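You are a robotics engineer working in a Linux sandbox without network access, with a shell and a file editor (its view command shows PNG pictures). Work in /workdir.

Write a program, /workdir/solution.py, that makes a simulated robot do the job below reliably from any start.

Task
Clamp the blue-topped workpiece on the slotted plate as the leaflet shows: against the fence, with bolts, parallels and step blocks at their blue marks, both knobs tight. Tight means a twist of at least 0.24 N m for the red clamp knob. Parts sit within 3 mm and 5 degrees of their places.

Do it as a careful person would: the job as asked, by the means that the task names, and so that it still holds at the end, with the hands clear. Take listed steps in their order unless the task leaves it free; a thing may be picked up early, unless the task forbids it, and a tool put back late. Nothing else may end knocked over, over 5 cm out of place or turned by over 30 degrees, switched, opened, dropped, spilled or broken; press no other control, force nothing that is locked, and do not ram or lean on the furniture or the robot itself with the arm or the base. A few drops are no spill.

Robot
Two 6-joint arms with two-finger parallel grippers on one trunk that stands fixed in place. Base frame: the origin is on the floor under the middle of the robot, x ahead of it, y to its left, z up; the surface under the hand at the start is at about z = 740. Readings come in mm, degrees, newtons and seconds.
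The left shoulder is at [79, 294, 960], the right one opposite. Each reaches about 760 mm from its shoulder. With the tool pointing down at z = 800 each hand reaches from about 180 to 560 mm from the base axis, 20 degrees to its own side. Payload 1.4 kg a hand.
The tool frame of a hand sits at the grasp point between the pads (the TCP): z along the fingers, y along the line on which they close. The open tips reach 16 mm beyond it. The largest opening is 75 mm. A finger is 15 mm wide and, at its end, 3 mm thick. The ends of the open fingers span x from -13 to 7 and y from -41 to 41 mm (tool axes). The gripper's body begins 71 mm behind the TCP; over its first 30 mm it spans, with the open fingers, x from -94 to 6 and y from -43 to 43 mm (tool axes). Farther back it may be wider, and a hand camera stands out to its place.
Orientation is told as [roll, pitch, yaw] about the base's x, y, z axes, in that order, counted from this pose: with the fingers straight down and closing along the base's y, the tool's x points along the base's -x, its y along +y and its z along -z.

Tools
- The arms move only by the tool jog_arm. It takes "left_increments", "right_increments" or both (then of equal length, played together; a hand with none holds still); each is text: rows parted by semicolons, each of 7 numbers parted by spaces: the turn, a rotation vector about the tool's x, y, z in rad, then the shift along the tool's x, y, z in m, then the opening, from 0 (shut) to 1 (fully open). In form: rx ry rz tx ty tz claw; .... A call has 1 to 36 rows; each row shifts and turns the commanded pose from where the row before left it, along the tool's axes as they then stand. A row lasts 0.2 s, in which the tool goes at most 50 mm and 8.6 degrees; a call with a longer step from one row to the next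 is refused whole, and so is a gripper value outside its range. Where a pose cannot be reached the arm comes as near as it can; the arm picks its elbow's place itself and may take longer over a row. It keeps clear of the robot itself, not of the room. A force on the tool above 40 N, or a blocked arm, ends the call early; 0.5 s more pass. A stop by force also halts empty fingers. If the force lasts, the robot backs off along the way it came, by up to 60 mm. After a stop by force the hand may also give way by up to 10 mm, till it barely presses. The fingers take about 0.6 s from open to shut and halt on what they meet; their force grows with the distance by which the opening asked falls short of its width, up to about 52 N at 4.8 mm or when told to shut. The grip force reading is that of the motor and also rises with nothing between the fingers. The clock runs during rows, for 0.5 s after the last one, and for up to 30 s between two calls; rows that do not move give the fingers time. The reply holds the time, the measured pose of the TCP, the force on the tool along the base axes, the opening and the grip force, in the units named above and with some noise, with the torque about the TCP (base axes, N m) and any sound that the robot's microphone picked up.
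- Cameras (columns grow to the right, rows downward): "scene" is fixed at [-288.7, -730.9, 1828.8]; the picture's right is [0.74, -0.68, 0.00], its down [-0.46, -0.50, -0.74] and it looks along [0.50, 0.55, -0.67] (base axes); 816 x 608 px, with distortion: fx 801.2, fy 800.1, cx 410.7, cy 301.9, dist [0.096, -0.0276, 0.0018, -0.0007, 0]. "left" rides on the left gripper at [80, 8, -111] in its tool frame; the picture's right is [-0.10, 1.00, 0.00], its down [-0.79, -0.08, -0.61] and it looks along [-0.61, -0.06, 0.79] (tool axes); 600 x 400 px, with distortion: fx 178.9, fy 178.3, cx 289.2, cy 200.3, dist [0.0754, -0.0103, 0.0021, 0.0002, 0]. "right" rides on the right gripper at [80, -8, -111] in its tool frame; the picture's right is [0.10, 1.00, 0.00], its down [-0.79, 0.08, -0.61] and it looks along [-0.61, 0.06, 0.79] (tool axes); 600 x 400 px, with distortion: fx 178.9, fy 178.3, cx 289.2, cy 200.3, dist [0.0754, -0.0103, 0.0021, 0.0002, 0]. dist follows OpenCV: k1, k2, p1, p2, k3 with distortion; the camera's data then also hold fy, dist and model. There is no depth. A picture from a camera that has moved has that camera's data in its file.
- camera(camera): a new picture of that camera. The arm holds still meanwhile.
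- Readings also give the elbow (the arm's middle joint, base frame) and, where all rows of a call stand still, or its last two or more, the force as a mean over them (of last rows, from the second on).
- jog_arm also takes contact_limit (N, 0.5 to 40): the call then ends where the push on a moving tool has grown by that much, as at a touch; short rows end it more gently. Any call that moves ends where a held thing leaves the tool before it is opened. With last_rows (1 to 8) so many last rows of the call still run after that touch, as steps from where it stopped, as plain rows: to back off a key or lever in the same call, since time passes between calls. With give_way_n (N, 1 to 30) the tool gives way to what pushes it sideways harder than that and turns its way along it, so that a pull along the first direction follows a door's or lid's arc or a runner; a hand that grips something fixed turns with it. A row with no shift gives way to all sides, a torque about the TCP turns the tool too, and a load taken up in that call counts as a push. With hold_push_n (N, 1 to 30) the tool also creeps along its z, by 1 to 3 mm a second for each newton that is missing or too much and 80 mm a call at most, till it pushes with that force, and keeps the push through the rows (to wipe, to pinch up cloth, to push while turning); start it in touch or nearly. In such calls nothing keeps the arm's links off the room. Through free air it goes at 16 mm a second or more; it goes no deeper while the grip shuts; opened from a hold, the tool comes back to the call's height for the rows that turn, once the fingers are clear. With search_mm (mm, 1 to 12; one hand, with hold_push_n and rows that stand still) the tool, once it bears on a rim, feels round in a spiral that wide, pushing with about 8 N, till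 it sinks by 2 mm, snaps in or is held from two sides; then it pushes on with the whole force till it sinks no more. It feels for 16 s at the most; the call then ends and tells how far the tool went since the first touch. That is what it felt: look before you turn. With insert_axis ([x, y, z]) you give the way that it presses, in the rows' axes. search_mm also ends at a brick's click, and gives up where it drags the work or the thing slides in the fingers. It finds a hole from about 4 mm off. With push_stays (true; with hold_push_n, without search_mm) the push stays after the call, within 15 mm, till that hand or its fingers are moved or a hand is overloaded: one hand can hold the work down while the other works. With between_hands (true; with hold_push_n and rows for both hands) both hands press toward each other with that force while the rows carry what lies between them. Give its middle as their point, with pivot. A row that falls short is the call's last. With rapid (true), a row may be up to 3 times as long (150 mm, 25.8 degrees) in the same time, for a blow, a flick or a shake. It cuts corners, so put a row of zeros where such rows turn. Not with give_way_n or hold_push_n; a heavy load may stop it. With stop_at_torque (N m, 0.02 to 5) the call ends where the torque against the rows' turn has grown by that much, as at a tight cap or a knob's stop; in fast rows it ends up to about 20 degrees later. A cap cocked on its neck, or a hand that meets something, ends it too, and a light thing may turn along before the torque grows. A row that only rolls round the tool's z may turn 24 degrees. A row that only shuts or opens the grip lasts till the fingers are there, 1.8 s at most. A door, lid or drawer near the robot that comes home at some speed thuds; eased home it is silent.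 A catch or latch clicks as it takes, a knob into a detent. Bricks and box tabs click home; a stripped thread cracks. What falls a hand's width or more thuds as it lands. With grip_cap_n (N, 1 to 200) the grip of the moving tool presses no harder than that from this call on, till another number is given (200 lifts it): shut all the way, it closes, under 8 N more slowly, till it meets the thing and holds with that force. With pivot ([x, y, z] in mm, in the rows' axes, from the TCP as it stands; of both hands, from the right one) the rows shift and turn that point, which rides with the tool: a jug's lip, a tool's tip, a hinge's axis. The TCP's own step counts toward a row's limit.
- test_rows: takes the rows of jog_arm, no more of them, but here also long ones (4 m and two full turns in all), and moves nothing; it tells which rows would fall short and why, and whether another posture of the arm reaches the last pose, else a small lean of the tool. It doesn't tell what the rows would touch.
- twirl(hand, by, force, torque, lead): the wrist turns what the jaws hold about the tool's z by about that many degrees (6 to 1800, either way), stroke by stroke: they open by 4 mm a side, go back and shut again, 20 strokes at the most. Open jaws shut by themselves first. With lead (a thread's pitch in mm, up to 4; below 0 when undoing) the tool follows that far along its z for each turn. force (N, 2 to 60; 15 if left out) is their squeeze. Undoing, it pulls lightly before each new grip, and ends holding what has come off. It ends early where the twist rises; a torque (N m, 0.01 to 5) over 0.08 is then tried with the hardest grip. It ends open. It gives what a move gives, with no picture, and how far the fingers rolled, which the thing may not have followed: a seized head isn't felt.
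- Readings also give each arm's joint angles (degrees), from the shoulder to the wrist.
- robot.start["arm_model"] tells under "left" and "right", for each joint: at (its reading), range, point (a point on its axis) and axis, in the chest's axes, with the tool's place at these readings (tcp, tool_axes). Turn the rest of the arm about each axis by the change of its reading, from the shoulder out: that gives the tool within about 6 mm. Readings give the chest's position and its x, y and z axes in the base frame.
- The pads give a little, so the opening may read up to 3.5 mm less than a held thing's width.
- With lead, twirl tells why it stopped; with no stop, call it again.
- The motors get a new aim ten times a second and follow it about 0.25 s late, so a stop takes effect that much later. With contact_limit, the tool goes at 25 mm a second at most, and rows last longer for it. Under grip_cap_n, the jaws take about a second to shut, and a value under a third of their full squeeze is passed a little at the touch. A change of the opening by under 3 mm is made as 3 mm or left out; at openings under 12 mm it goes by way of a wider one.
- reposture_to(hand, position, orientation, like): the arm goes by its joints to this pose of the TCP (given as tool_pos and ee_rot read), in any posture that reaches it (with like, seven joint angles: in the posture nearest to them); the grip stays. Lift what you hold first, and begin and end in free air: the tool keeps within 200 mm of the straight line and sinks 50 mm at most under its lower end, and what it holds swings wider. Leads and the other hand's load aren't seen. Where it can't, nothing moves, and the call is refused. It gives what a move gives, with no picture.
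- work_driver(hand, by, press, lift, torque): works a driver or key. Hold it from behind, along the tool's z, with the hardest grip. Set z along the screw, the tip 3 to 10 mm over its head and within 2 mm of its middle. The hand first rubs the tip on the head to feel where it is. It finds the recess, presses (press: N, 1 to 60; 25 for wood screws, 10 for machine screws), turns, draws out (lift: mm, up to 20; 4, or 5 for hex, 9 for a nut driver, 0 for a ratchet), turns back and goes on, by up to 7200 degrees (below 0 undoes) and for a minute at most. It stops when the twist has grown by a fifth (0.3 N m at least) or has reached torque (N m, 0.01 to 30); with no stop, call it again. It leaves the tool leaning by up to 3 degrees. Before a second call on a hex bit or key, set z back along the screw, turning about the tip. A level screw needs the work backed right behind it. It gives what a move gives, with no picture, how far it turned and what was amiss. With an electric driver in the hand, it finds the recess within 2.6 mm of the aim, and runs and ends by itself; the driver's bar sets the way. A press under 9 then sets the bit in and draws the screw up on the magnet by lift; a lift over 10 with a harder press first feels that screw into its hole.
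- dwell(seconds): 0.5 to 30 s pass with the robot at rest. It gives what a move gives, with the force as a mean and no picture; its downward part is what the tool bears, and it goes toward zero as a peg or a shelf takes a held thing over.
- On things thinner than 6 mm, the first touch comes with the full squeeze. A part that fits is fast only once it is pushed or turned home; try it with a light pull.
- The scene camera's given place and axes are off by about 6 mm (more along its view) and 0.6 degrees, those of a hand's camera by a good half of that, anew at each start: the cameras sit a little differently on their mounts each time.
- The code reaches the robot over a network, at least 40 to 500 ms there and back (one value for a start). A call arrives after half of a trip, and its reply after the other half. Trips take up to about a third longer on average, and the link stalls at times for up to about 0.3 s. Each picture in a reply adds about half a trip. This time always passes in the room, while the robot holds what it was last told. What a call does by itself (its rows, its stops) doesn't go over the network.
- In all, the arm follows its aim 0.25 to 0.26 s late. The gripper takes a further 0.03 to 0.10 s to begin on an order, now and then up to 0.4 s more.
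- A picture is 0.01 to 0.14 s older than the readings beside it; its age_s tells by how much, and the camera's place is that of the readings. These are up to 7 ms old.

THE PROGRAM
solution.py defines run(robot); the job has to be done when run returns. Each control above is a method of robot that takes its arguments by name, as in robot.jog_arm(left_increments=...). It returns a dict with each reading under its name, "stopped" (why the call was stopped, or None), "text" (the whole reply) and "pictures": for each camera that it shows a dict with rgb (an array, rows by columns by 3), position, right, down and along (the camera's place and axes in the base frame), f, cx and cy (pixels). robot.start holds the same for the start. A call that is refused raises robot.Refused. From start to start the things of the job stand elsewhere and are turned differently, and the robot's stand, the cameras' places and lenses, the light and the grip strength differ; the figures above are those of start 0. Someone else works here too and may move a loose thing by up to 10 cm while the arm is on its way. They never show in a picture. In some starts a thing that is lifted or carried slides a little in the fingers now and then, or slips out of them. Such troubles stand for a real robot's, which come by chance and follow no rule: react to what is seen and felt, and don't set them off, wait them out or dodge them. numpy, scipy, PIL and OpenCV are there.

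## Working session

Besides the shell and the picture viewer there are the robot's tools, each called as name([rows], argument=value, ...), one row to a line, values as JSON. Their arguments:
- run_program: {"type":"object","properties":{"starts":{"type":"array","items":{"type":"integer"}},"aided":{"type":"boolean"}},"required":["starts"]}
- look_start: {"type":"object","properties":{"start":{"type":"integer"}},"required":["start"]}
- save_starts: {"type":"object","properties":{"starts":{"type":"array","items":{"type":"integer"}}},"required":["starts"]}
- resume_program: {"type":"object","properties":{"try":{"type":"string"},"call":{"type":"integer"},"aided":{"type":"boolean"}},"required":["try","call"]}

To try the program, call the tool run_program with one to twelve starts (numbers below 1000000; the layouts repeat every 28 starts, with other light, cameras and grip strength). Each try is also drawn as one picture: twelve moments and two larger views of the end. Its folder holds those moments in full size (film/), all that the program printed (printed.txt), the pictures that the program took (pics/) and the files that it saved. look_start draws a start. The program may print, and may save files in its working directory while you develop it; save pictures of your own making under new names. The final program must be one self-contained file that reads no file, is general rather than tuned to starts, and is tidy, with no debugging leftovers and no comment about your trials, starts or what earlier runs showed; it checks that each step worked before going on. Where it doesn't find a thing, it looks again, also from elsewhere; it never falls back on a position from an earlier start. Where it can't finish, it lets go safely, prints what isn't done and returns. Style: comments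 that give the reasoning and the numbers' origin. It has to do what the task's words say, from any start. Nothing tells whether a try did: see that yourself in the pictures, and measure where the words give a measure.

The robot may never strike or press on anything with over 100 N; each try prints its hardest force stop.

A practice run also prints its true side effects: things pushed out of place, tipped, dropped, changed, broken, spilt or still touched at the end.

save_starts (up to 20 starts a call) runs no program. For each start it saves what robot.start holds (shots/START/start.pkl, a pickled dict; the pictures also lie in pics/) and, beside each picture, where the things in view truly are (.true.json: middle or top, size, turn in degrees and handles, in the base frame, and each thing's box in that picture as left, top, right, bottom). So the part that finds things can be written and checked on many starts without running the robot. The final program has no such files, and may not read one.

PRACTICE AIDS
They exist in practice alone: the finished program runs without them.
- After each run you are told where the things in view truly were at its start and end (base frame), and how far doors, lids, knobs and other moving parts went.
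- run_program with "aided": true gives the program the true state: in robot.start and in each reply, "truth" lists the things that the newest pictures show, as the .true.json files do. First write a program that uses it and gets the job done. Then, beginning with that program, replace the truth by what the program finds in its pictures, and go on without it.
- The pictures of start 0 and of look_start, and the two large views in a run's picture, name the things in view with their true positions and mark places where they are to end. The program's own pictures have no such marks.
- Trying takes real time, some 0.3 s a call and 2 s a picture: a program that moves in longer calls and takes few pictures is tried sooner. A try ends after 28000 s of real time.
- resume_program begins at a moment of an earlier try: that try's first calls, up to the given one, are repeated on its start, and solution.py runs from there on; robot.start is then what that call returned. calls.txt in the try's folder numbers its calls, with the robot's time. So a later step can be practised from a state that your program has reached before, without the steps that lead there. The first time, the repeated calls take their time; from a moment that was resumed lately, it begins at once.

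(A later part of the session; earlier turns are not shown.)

```bash
cd /workdir; ls runs | tail -15; grep PROBE runs/046_start*/dbg.txt | cut -c1-170 | head -150
```

```text
043_start121
044_start121
045_start121
046_start110
046_start143
046_start146
046_start149
046_start152
046_start156
046_start158
046_start159
046_start160
046_start163
046_start164
046_start165
runs/046_start110/dbg.txt:PROBE idle 0.04
runs/046_start110/dbg.txt:PROBE idle 0.06
runs/046_start110/dbg.txt:PROBE idle 0.05
runs/046_start110/dbg.txt:PROBE -1 0.0 T -0.09 hand 0.2 knob 97.0 w 29.7
runs/046_start110/dbg.txt:PROBE -1 1.5 T 0.37 hand -0.0 knob 97.0 w 29.7
runs/046_start110/dbg.txt:PROBE -1 3.0 T 0.52 hand -0.5 knob 97.0 w 29.7
runs/046_start110/dbg.txt:PROBE -1 4.5 T 0.66 hand -1.0 knob 97.0 w 29.7
runs/046_start110/dbg.txt:PROBE -1 6.0 T 0.69 hand -1.9 knob 96.0 w 29.8
runs/046_start110/dbg.txt:PROBE -1 7.5 T 0.62 hand -3.7 knob 96.0 w 29.8
runs/046_start110/dbg.txt:PROBE -1 9.0 T 0.61 hand -5.1 knob 96.0 w 29.8
runs/046_start110/dbg.txt:PROBE -1 10.5 T 0.59 hand -6.9 knob 96.0 w 29.7
runs/046_start110/dbg.txt:PROBE -1 12.0 T 0.55 hand -8.8 knob 96.0 w 29.7
runs/046_start110/dbg.txt:PROBE -1 13.5 T 0.49 hand -10.5 knob 96.0 w 29.5
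runs/046_start110/dbg.txt:PROBE -1 15.0 T 0.38 hand -12.6 knob 95.0 w 29.4
runs/046_start110/dbg.txt:PROBE idle 0.05
runs/046_start110/dbg.txt:PROBE idle 0.07
runs/046_start110/dbg.txt:PROBE idle 0.02
runs/046_start110/dbg.txt:PROBE 1 0.0 T 0.04 hand -0.2 knob 1.0 w 29.5
runs/046_start110/dbg.txt:PROBE 1 1.5 T 0.23 hand -0.2 knob 1.0 w 29.5
runs/046_start110/dbg.txt:PROBE 1 3.0 T 0.39 hand -0.4 knob 1.0 w 29.5
runs/046_start110/dbg.txt:PROBE 1 4.5 T 0.65 hand -0.8 knob 1.0 w 29.5
runs/046_start110/dbg.txt:PROBE 1 6.0 T 0.71 hand -1.2 knob 1.0 w 29.5
runs/046_start110/dbg.txt:PROBE 1 7.5 T 0.72 hand -2.4 knob 0.0 w 29.7
runs/046_start110/dbg.txt:PROBE 1 9.0 T 0.74 hand -4.1 knob 0.0 w 29.7
runs/046_start110/dbg.txt:PROBE 1 10.5 T 0.70 hand -6.1 knob 0.0 w 29.7
runs/046_start110/dbg.txt:PROBE 1 12.0 T 0.66 hand -7.4 knob 0.0 w 29.7
runs/046_start110/dbg.txt:PROBE 1 13.5 T 0.60 hand -9.4 knob 0.0 w 29.7
runs/046_start110/dbg.txt:PROBE 1 15.0 T 0.58 hand -11.2 knob 0.0 w 29.7
runs/046_start143/dbg.txt:PROBE idle 0.06
runs/046_start143/dbg.txt:PROBE idle 0.03
runs/046_start143/dbg.txt:PROBE idle 0.03
runs/046_start143/dbg.txt:PROBE -1 0.0 T -0.01 hand -0.0 knob 131.0 w 29.6
runs/046_start143/dbg.txt:PROBE -1 1.5 T 0.21 hand -0.6 knob 131.0 w 29.6
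runs/046_start143/dbg.txt:PROBE -1 3.0 T 0.41 hand -1.2 knob 131.0 w 29.6
runs/046_start143/dbg.txt:PROBE -1 4.5 T 0.47 hand -2.4 knob 131.0 w 29.6
runs/046_start143/dbg.txt:PROBE -1 6.0 T 0.39 hand -3.9 knob 131.0 w 29.6
runs/046_start143/dbg.txt:PROBE -1 7.5 T 0.34 hand -5.8 knob 131.0 w 29.2
runs/046_start143/dbg.txt:PROBE -1 9.0 T 0.32 hand -7.6 knob 130.0 w 29.2
runs/046_start143/dbg.txt:PROBE -1 10.5 T 0.49 hand -8.5 knob 130.0 w 29.2
runs/046_start143/dbg.txt:PROBE -1 12.0 T 0.54 hand -9.8 knob 130.0 w 29.2
runs/046_start143/dbg.txt:PROBE -1 13.5 T 0.53 hand -10.7 knob 130.0 w 29.2
runs/046_start143/dbg.txt:PROBE -1 15.0 T 0.53 hand -11.8 knob 130.0 w 28.9
runs/046_start143/dbg.txt:PROBE idle 0.07
runs/046_start143/dbg.txt:PROBE idle 0.1
runs/046_start143/dbg.txt:PROBE idle 0.05
runs/046_start143/dbg.txt:PROBE 1 0.0 T -0.03 hand -0.5 knob 88.0 w 30.0
runs/046_start143/dbg.txt:PROBE 1 1.5 T 0.19 hand -0.5 knob 88.0 w 30.0
runs/046_start143/dbg.txt:PROBE 1 3.0 T 0.34 hand -0.6 knob 88.0 w 30.0
runs/046_start143/dbg.txt:PROBE 1 4.5 T 0.51 hand -1.3 knob 88.0 w 29.6
runs/046_start143/dbg.txt:PROBE 1 6.0 T 0.48 hand -2.7 knob 88.0 w 29.6
runs/046_start143/dbg.txt:PROBE 1 7.5 T 0.52 hand -4.4 knob 88.0 w 29.6
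runs/046_start143/dbg.txt:PROBE 1 9.0 T 0.48 hand -5.9 knob 87.0 w 29.6
runs/046_start143/dbg.txt:PROBE 1 10.5 T 0.41 hand -7.9 knob 87.0 w 29.2
runs/046_start143/dbg.txt:PROBE 1 12.0 T 0.34 hand -9.8 knob 87.0 w 29.2
runs/046_start143/dbg.txt:PROBE 1 13.5 T 0.40 hand -11.4 knob 87.0 w 29.2
runs/046_start143/dbg.txt:PROBE 1 15.0 T 0.44 hand -12.5 knob 87.0 w 29.2
runs/046_start146/dbg.txt:PROBE idle 0.03
runs/046_start146/dbg.txt:PROBE idle 0.03
runs/046_start146/dbg.txt:PROBE idle 0.07
runs/046_start146/dbg.txt:PROBE -1 0.0 T 0.08 hand -0.2 knob 61.0 w 29.4
runs/046_start146/dbg.txt:PROBE -1 1.5 T 0.19 hand -0.3 knob 61.0 w 29.3
runs/046_start146/dbg.txt:PROBE -1 3.0 T 0.38 hand -1.1 knob 60.0 w 29.4
runs/046_start146/dbg.txt:PROBE -1 4.5 T 0.36 hand -2.0 knob 59.0 w 29.4
runs/046_start146/dbg.txt:PROBE -1 6.0 T 0.41 hand -3.6 knob 57.0 w 29.4
runs/046_start146/dbg.txt:PROBE -1 7.5 T 0.40 hand -5.2 knob 56.0 w 29.4
runs/046_start146/dbg.txt:PROBE -1 9.0 T 0.39 hand -6.7 knob 54.0 w 29.4
runs/046_start146/dbg.txt:PROBE -1 10.5 T 0.40 hand -8.2 knob 53.0 w 29.4
runs/046_start146/dbg.txt:PROBE -1 12.0 T 0.39 hand -9.6 knob 52.0 w 29.4
runs/046_start146/dbg.txt:PROBE -1 13.5 T 0.43 hand -10.9 knob 50.0 w 29.4
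runs/046_start146/dbg.txt:PROBE -1 15.0 T 0.41 hand -12.4 knob 49.0 w 29.4
runs/046_start146/dbg.txt:PROBE idle 0.06
runs/046_start146/dbg.txt:PROBE idle 0.04
runs/046_start146/dbg.txt:PROBE idle 0.05
runs/046_start146/dbg.txt:PROBE 1 0.0 T -0.02 hand -0.1 knob -174.0 w 29.4
runs/046_start146/dbg.txt:PROBE 1 1.5 T 0.20 hand -0.6 knob -174.0 w 29.4
runs/046_start146/dbg.txt:PROBE 1 3.0 T 0.28 hand -1.5 knob -174.0 w 29.3
runs/046_start146/dbg.txt:PROBE 1 4.5 T 0.46 hand -2.2 knob -174.0 w 29.3
runs/046_start146/dbg.txt:PROBE 1 6.0 T 0.68 hand -2.9 knob -174.0 w 29.3
runs/046_start146/dbg.txt:PROBE 1 7.5 T 0.71 hand -4.2 knob -175.0 w 29.1
runs/046_start146/dbg.txt:PROBE 1 9.0 T 0.76 hand -5.2 knob -175.0 w 29.1
runs/046_start146/dbg.txt:PROBE 1 10.5 T 0.85 hand -6.0 knob -175.0 w 29.1
runs/046_start146/dbg.txt:PROBE 1 12.0 T 0.89 hand -7.6 knob -175.0 w 29.1
runs/046_start146/dbg.txt:PROBE 1 13.5 T 0.98 hand -8.5 knob -176.0 w 29.3
runs/046_start146/dbg.txt:PROBE 1 15.0 T 1.10 hand -9.6 knob -176.0 w 29.3
runs/046_start149/dbg.txt:PROBE idle 0.07
runs/046_start149/dbg.txt:PROBE idle 0.07
runs/046_start149/dbg.txt:PROBE idle 0.04
runs/046_start149/dbg.txt:PROBE -1 0.0 T -0.02 hand 0.1 knob 6.0 w 29.2
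runs/046_start149/dbg.txt:PROBE -1 1.5 T 0.24 hand -0.1 knob 5.0 w 29.2
runs/046_start149/dbg.txt:PROBE -1 3.0 T 0.42 hand -0.4 knob 5.0 w 29.2
runs/046_start149/dbg.txt:PROBE -1 4.5 T 0.63 hand -0.9 knob 5.0 w 29.2
runs/046_start149/dbg.txt:PROBE -1 6.0 T 0.69 hand -1.8 knob 5.0 w 29.2
runs/046_start149/dbg.txt:PROBE -1 7.5 T 0.83 hand -2.8 knob 5.0 w 29.2
runs/046_start149/dbg.txt:PROBE -1 9.0 T 0.89 hand -3.9 knob 4.0 w 29.2
runs/046_start149/dbg.txt:PROBE -1 10.5 T 0.96 hand -5.4 knob 4.0 w 29.3
runs/046_start149/dbg.txt:PROBE -1 12.0 T 1.01 hand -6.4 knob 4.0 w 29.3
runs/046_start149/dbg.txt:PROBE -1 13.5 T 0.95 hand -8.1 knob 3.0 w 29.5
runs/046_start149/dbg.txt:PROBE -1 15.0 T 0.80 hand -10.6 knob 3.0 w 29.5
runs/046_start149/dbg.txt:PROBE idle 0.01
runs/046_start149/dbg.txt:PROBE idle 0.08
runs/046_start149/dbg.txt:PROBE idle 0.06
runs/046_start149/dbg.txt:PROBE 1 0.0 T -0.03 hand -0.6 knob 89.0 w 29.2
runs/046_start149/dbg.txt:PROBE 1 1.5 T 0.24 hand -0.9 knob 89.0 w 29.2
runs/046_start149/dbg.txt:PROBE 1 3.0 T 0.38 hand -1.1 knob 89.0 w 29.2
runs/046_start149/dbg.txt:PROBE 1 4.5 T 0.48 hand -1.8 knob 88.0 w 29.2
runs/046_start149/dbg.txt:PROBE 1 6.0 T 0.62 hand -2.7 knob 88.0 w 29.2
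runs/046_start149/dbg.txt:PROBE 1 7.5 T 0.64 hand -3.6 knob 88.0 w 29.2
runs/046_start149/dbg.txt:PROBE 1 9.0 T 0.71 hand -4.8 knob 88.0 w 29.2
runs/046_start149/dbg.txt:PROBE 1 10.5 T 0.73 hand -5.9 knob 88.0 w 29.2
runs/046_start149/dbg.txt:PROBE 1 12.0 T 0.87 hand -6.9 knob 87.0 w 29.2
runs/046_start149/dbg.txt:PROBE 1 13.5 T 0.89 hand -8.1 knob 87.0 w 29.3
runs/046_start149/dbg.txt:PROBE 1 15.0 T 0.89 hand -10.0 knob 87.0 w 29.3
runs/046_start152/dbg.txt:PROBE idle 0.06
runs/046_start152/dbg.txt:PROBE idle 0.04
runs/046_start152/dbg.txt:PROBE idle 0.06
runs/046_start152/dbg.txt:PROBE -1 0.0 T -0.01 hand -0.5 knob 88.0 w 29.6
runs/046_start152/dbg.txt:PROBE -1 1.5 T 0.22 hand -0.6 knob 88.0 w 29.6
runs/046_start152/dbg.txt:PROBE -1 3.0 T 0.39 hand -0.9 knob 87.0 w 29.6
runs/046_start152/dbg.txt:PROBE -1 4.5 T 0.62 hand -1.1 knob 87.0 w 29.6
runs/046_start152/dbg.txt:PROBE -1 6.0 T 0.77 hand -1.4 knob 87.0 w 29.6
runs/046_start152/dbg.txt:PROBE -1 7.5 T 0.98 hand -1.8 knob 87.0 w 29.6
runs/046_start152/dbg.txt:PROBE -1 9.0 T 1.10 hand -2.7 knob 86.0 w 29.6
runs/046_start152/dbg.txt:PROBE -1 10.5 T 1.13 hand -3.8 knob 86.0 w 29.6
runs/046_start152/dbg.txt:PROBE -1 12.0 T 1.08 hand -5.6 knob 86.0 w 29.6
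runs/046_start152/dbg.txt:PROBE -1 13.5 T 1.06 hand -6.8 knob 85.0 w 29.6
runs/046_start152/dbg.txt:PROBE -1 15.0 T 1.00 hand -9.0 knob 85.0 w 29.6
runs/046_start152/dbg.txt:PROBE idle 0.05
runs/046_start152/dbg.txt:PROBE idle 0.05
runs/046_start152/dbg.txt:PROBE idle 0.07
runs/046_start152/dbg.txt:PROBE 1 0.0 T 0.04 hand -0.4 knob -87.0 w 29.2
runs/046_start152/dbg.txt:PROBE 1 1.5 T 0.14 hand -0.4 knob -87.0 w 29.2
runs/046_start152/dbg.txt:PROBE 1 3.0 T 0.46 hand -0.6 knob -87.0 w 29.2
runs/046_start152/dbg.txt:PROBE 1 4.5 T 0.65 hand -0.9 knob -88.0 w 29.2
runs/046_start152/dbg.txt:PROBE 1 6.0 T 0.95 hand -1.3 knob -88.0 w 29.2
runs/046_start152/dbg.txt:PROBE 1 7.5 T 1.02 hand -2.0 knob -88.0 w 29.2
runs/046_start152/dbg.txt:PROBE 1 9.0 T 1.09 hand -3.5 knob -89.0 w 29.2
runs/046_start152/dbg.txt:PROBE 1 10.5 T 1.04 hand -5.1 knob -89.0 w 29.2
runs/046_start152/dbg.txt:PROBE 1 12.0 T 1.18 hand -6.0 knob -89.0 w 29.2
runs/046_start152/dbg.txt:PROBE 1 13.5 T 1.17 hand -7.6 knob -89.0 w 29.2
runs/046_start152/dbg.txt:PROBE 1 15.0 T 1.18 hand -9.1 knob -90.0 w 29.6
runs/046_start156/dbg.txt:PROBE idle 0.08
runs/046_start156/dbg.txt:PROBE idle 0.07
runs/046_start156/dbg.txt:PROBE idle 0.05
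runs/046_start156/dbg.txt:PROBE -1 0.0 T 0.01 hand 0.7 knob -37.0 w 29.8
runs/046_start156/dbg.txt:PROBE -1 1.5 T 0.40 hand 0.4 knob -37.0 w 29.8
runs/046_start156/dbg.txt:PROBE -1 3.0 T 0.60 hand 0.1 knob -37.0 w 29.8
runs/046_start156/dbg.txt:PROBE -1 4.5 T 0.80 hand -0.3 knob -38.0 w 29.8
runs/046_start156/dbg.txt:PROBE -1 6.0 T 0.89 hand -1.1 knob -38.0 w 29.8
runs/046_start156/dbg.txt:PROBE -1 7.5 T 0.86 hand -3.0 knob -38.0 w 29.8
runs/046_start156/dbg.txt:PROBE -1 9.0 T 0.79 hand -4.6 knob -38.0 w 29.8
```

```bash
cd /workdir; for d in runs/046_start*; do echo "== $d"; grep -E "^PRINT|^Traceback|HALT" $d/dbg.txt | cut -c1-200; done; cat exp/probe.py
```

```text
== runs/046_start110
PRINT Mishap: a strap met something before it was down. t=1003
PRINT The workpiece is clamped. t=2627
== runs/046_start143
  !! HALT the left arm was stopped (stopped in row 10 (left hand): the held thing left the tool; the commanded pose is now the measured one) [27.65 53.69 54.59 72.2  97.07 65.49] ["left joints allow a
PRINT Mishap: the left arm was stopped (stopped in row 10 (left hand): the held thing left the tool; the commanded pose is now the measured one). t=643
PRINT Mishap: a step block does not sit in the fingers as it should. t=718
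PRINT Mishap: a step block does not sit in the fingers as it should. t=922
PRINT The workpiece is clamped. t=2452
== runs/046_start146
  !! HALT the right arm was stopped (stopped in row 5 (right hand): the held thing left the tool; the commanded pose is now the measured one) [10.27 46.29 69.9  47.1  93.12 11.71] ["right joints allow
PRINT Mishap: the right arm was stopped (stopped in row 5 (right hand): the held thing left the tool; the commanded pose is now the measured one). t=385
PRINT Mishap: a fence is not where it was expected. t=411
PRINT Mishap: a step block is 1.8 mm off its place. t=1111
  !! HALT the left arm was stopped (stopped in row 5 (left hand): the held thing left the tool; the commanded pose is now the measured one) [ 14.41  55.    54.39  62.19  67.48 -76.3 ] ["left joints al
PRINT Mishap: the left arm was stopped (stopped in row 5 (left hand): the held thing left the tool; the commanded pose is now the measured one). t=1527
PRINT Mishap: the fingers did not get down round a strap. t=1594
  !! HALT the left arm was stopped (stopped in row 5 (left hand): the held thing left the tool; the commanded pose is now the measured one) [ 18.29  43.99  71.32  44.02  75.09 -36.9 ] ["left joints al
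PRINT Mishap: the left arm was stopped (stopped in row 5 (left hand): the held thing left the tool; the commanded pose is now the measured one). t=1655
PRINT The workpiece is clamped. t=3130
== runs/046_start149
  !! HALT the left arm was stopped (stopped in row 8 (left hand): the held thing left the tool; the commanded pose is now the measured one) [-0.24 50.22 63.7   7.8  71.51 -5.89] ["left joints allow a 
PRINT Mishap: the left arm was stopped (stopped in row 8 (left hand): the held thing left the tool; the commanded pose is now the measured one). t=874
PRINT Mishap: neither arm has a way to take a step block as it is needed. t=916
  !! HALT the left arm was stopped (stopped in row 8 (left hand): the held thing left the tool; the commanded pose is now the measured one) [  1.09  59.29  56.25  43.36  72.79 -35.69] ["left joints al
PRINT Mishap: the left arm was stopped (stopped in row 8 (left hand): the held thing left the tool; the commanded pose is now the measured one). t=1210
  !! HALT the left arm was stopped (stopped in row 5 (left hand): the held thing left the tool; the commanded pose is now the measured one) [  9.31  48.8   62.71  48.61  71.69 -41.4 ] ["left joints al
PRINT Mishap: the left arm was stopped (stopped in row 5 (left hand): the held thing left the tool; the commanded pose is now the measured one). t=1262
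PRINT The workpiece is clamped. t=2906
== runs/046_start152
PRINT Mishap: a parallel is 1.9 mm off its place. t=619
PRINT Mishap: a step block is 1.9 mm off its place. t=1082
PRINT Mishap: a strap is not where it was expected. t=1176
PRINT The workpiece is clamped. t=2837
== runs/046_start156
PRINT Mishap: a step block is 2.2 mm off its place. t=882
PRINT Mishap: a strap is 2.1 mm off its place. t=1090
PRINT Mishap: a strap is 3.1 mm off its place. t=1193
PRINT The workpiece is clamped. t=2813
== runs/046_start158
PRINT Mishap: a step block is 1.9 mm off its place. t=750
PRINT The workpiece is clamped. t=2544
== runs/046_start159
PRINT Mishap: the fingers missed a step block. t=864
PRINT Mishap: a step block is 1.5 mm off its place. t=1019
  !! HALT the left arm was stopped (stopped in row 5 (left hand): the held thing left the tool; the commanded pose is now the measured one) [ 8.78 63.81 39.31 75.21 91.91 56.69] ["left joints allow a 
PRINT Mishap: the left arm was stopped (stopped in row 5 (left hand): the held thing left the tool; the commanded pose is now the measured one). t=1198
PRINT Mishap: a knob is not where it was expected. t=1510
PRINT The workpiece is clamped. t=2621
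== runs/046_start160
PRINT Mishap: a step block is 1.5 mm off its place. t=921
PRINT The workpiece is clamped. t=2501
== runs/046_start163
PRINT Mishap: a fence does not go all the way down. t=404
  !! HALT the right arm was stopped (stopped in row 16 (right hand): the held thing left the tool; the commanded pose is now the measured one) [22.54 55.32 59.81 61.59 92.77 23.5 ] ["right joints allo
PRINT Mishap: the right arm was stopped (stopped in row 16 (right hand): the held thing left the tool; the commanded pose is now the measured one). t=454
PRINT Mishap: a fence would not go in. t=781
PRINT Mishap: a parallel is 2.2 mm off its place. t=1047
PRINT Mishap: a parallel is 2.3 mm off its place. t=1118
PRINT Mishap: a step block is 3.3 mm off its place. t=1462
PRINT Mishap: a step block is 1.8 mm off its place. t=1530
PRINT Mishap: a step block is 5.0 mm off its place. t=1622
PRINT Mishap: a step block is 1.8 mm off its place. t=1698
PRINT Mishap: a step block is 2.7 mm off its place. t=1808
PRINT Mishap: a step block is 1.9 mm off its place. t=1870
PRINT Mishap: a strap is not where it was expected. t=2045
PRINT Mishap: a strap is 2.0 mm off its place. t=2441
PRINT The workpiece is clamped. t=3877
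== runs/046_start164
PRINT Mishap: a parallel is 3.1 mm off its place. t=593
PRINT Mishap: a parallel is 2.5 mm off its place. t=847
PRINT Mishap: a parallel is 2.9 mm off its place. t=1042
PRINT Mishap: a parallel is 14.7 mm off its place. t=1182
PRINT Mishap: a parallel is 2.2 mm off its place. t=1372
PRINT Mishap: a parallel is 3.4 mm off its place. t=1539
PRINT Mishap: a parallel is 3.9 mm off its place. t=1726
PRINT Mishap: a parallel is 3.3 mm off its place. t=1904
PRINT Mishap: a parallel is 3.8 mm off its place. t=2091
PRINT Mishap: a parallel is 3.1 mm off its place. t=2254
PRINT Mishap: a parallel is 2.9 mm off its place. t=2436
PRINT Stopping: a parallel could not be put in its place. t=2436
PRINT Not done: parallel not placed, workpiece not placed, step block not placed, step block not placed, strap not placed, strap not placed, washer not placed, washer not placed, knob not placed, knob
== runs/046_start165
PRINT Mishap: a parallel is 2.8 mm off its place. t=745
  !! HALT the left arm was stopped (stopped in row 5 (left hand): the held thing left the tool; the commanded pose is now the measured one) [  -2.7    30.14  114.19   41.68   60.02 -102.7 ] ["left joi
PRINT Mishap: the left arm was stopped (stopped in row 5 (left hand): the held thing left the tool; the commanded pose is now the measured one). t=863
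PRINT Mishap: a step block is 1.7 mm off its place. t=1080
PRINT The workpiece is clamped. t=3073
def _probe(job):
    h=job.handler
    for end in (-1,1):
        knob=job.placed[KNOB,end];w=Winder(h,knob,knob.goal);arm=w.arm
        h.straddle(knob,w.move)
        for a in (5,10,15): w.swing(a-5,a,free=True);dbg('PROBE idle',arm.reply[arm.name+'_wrist_torque'][2])
        w.swing(15,0,free=True)
        arm.settle(w.home,[0.9,0.7,2,1.5,1.5,3],h.PAD_MIDDLE)
        h.close(knob,w.move)
        for a in np.arange(0,15.1,1.5):
            if a: w.swing(a-1.5,a)
            h.rig.snap(arm)
            T=[t for t in TRUTH['last'] if 'knob' in t['name']];o=plate_origin(arm.model.base())
            t=min(T,key=lambda t:norm(np.array(t['centre'])-o-knob.middle))
            dbg('PROBE',end,a,'T %.2f'%arm.reply[arm.name+'_wrist_torque'][2],'hand %.1f'%heading_of(arm.tool@inv(w.home)),'knob',t['yaw'],'w',arm.opening)
        w.let_go(0);h.lift(arm)
_ins=Job.inspect
Job.inspect=lambda job:(_ins(job),_probe(job))
```

```bash
cd /workdir; for d in runs/046_start*; do echo "== $d"; grep PROBE $d/dbg.txt | awk '$2=="idle"{printf "i%s ",$3; next} {printf "%s(%s) ",$5,$9; if($3=="15.0") printf "\n"}'; done
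```

```text
== runs/046_start110
i0.04 i0.06 i0.05 -0.09(97.0) 0.37(97.0) 0.52(97.0) 0.66(97.0) 0.69(96.0) 0.62(96.0) 0.61(96.0) 0.59(96.0) 0.55(96.0) 0.49(96.0) 0.38(95.0) 
i0.05 i0.07 i0.02 0.04(1.0) 0.23(1.0) 0.39(1.0) 0.65(1.0) 0.71(1.0) 0.72(0.0) 0.74(0.0) 0.70(0.0) 0.66(0.0) 0.60(0.0) 0.58(0.0) 
== runs/046_start143
i0.06 i0.03 i0.03 -0.01(131.0) 0.21(131.0) 0.41(131.0) 0.47(131.0) 0.39(131.0) 0.34(131.0) 0.32(130.0) 0.49(130.0) 0.54(130.0) 0.53(130.0) 0.53(130.0) 
i0.07 i0.1 i0.05 -0.03(88.0) 0.19(88.0) 0.34(88.0) 0.51(88.0) 0.48(88.0) 0.52(88.0) 0.48(87.0) 0.41(87.0) 0.34(87.0) 0.40(87.0) 0.44(87.0) 
== runs/046_start146
i0.03 i0.03 i0.07 0.08(61.0) 0.19(61.0) 0.38(60.0) 0.36(59.0) 0.41(57.0) 0.40(56.0) 0.39(54.0) 0.40(53.0) 0.39(52.0) 0.43(50.0) 0.41(49.0) 
i0.06 i0.04 i0.05 -0.02(-174.0) 0.20(-174.0) 0.28(-174.0) 0.46(-174.0) 0.68(-174.0) 0.71(-175.0) 0.76(-175.0) 0.85(-175.0) 0.89(-175.0) 0.98(-176.0) 1.10(-176.0) 
== runs/046_start149
i0.07 i0.07 i0.04 -0.02(6.0) 0.24(5.0) 0.42(5.0) 0.63(5.0) 0.69(5.0) 0.83(5.0) 0.89(4.0) 0.96(4.0) 1.01(4.0) 0.95(3.0) 0.80(3.0) 
i0.01 i0.08 i0.06 -0.03(89.0) 0.24(89.0) 0.38(89.0) 0.48(88.0) 0.62(88.0) 0.64(88.0) 0.71(88.0) 0.73(88.0) 0.87(87.0) 0.89(87.0) 0.89(87.0) 
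== runs/046_start152
i0.06 i0.04 i0.06 -0.01(88.0) 0.22(88.0) 0.39(87.0) 0.62(87.0) 0.77(87.0) 0.98(87.0) 1.10(86.0) 1.13(86.0) 1.08(86.0) 1.06(85.0) 1.00(85.0) 
i0.05 i0.05 i0.07 0.04(-87.0) 0.14(-87.0) 0.46(-87.0) 0.65(-88.0) 0.95(-88.0) 1.02(-88.0) 1.09(-89.0) 1.04(-89.0) 1.18(-89.0) 1.17(-89.0) 1.18(-90.0) 
== runs/046_start156
i0.08 i0.07 i0.05 0.01(-37.0) 0.40(-37.0) 0.60(-37.0) 0.80(-38.0) 0.89(-38.0) 0.86(-38.0) 0.79(-38.0) 0.74(-39.0) 0.73(-39.0) 0.64(-39.0) 0.57(-39.0) 
i0.05 i0.05 i0.05 -0.01(41.0) 0.18(41.0) 0.59(41.0) 0.74(40.0) 0.72(40.0) 0.70(40.0) 0.72(40.0) 0.77(39.0) 0.70(39.0) 0.69(39.0) 0.65(39.0) 
== runs/046_start158
i0.06 i0.05 i0.07 -0.06(140.0) 0.12(140.0) 0.36(139.0) 0.51(139.0) 0.59(139.0) 0.65(139.0) 0.68(139.0) 0.84(138.0) 0.87(138.0) 0.94(138.0) 1.01(137.0) 
i0.0 i0.05 i0.04 -0.06(41.0) 0.21(41.0) 0.40(41.0) 0.65(40.0) 0.77(40.0) 0.95(40.0) 0.99(40.0) 0.97(39.0) 0.91(39.0) 0.84(39.0) 0.78(39.0) 
== runs/046_start159
i0.03 i0.07 i0.07 0.00(-77.0) 0.26(-77.0) 0.46(-77.0) 0.60(-78.0) 0.62(-78.0) 0.66(-78.0) 0.61(-78.0) 0.57(-78.0) 0.55(-78.0) 0.47(-78.0) 0.45(-78.0) 
i0.08 i0.08 i0.07 -0.07(-42.0) 0.25(-43.0) 0.33(-43.0) 0.38(-43.0) 0.32(-43.0) 0.30(-43.0) 0.22(-43.0) 0.25(-43.0) 0.34(-43.0) 0.37(-43.0) 0.49(-43.0) 
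== runs/046_start160
i0.03 i0.05 i0.06 -0.08(124.0) 0.18(124.0) 0.36(123.0) 0.48(123.0) 0.63(123.0) 0.82(123.0) 0.84(122.0) 0.74(122.0) 0.70(122.0) 0.67(122.0) 0.64(122.0) 
i0.03 i0.05 i0.06 -0.04(-130.0) 0.20(-130.0) 0.43(-130.0) 0.55(-130.0) 0.69(-131.0) 0.79(-131.0) 0.82(-131.0) 0.95(-131.0) 0.97(-132.0) 1.02(-132.0) 0.87(-132.0) 
== runs/046_start163
i0.02 i0.01 i0.03 -0.02(134.0) 0.20(134.0) 0.46(134.0) 0.54(134.0) 0.70(134.0) 0.68(133.0) 0.70(133.0) 0.68(133.0) 0.64(133.0) 0.58(133.0) 0.56(132.0) 
i0.07 i0.05 i0.02 -0.03(145.0) 0.29(145.0) 0.33(145.0) 0.29(145.0) 0.24(145.0) 0.27(145.0) 0.34(145.0) 0.45(145.0) 0.53(145.0) 0.70(144.0) 0.72(144.0) 
== runs/046_start164
== runs/046_start165
i0.02 i0.07 i-0.04 -0.02(146.0) 0.23(146.0) 0.41(146.0) 0.54(146.0) 0.74(146.0) 0.90(145.0) 0.96(145.0) 1.03(145.0) 1.06(144.0) 1.04(144.0) 0.95(144.0) 
i0.06 i0.07 i0.03 -0.05(-45.0) 0.25(-45.0) 0.34(-46.0) 0.40(-47.0) 0.44(-48.0) 0.58(-49.0) 0.74(-49.0) 0.87(-50.0) 0.89(-50.0) 1.06(-50.0) 1.11(-51.0) 
```

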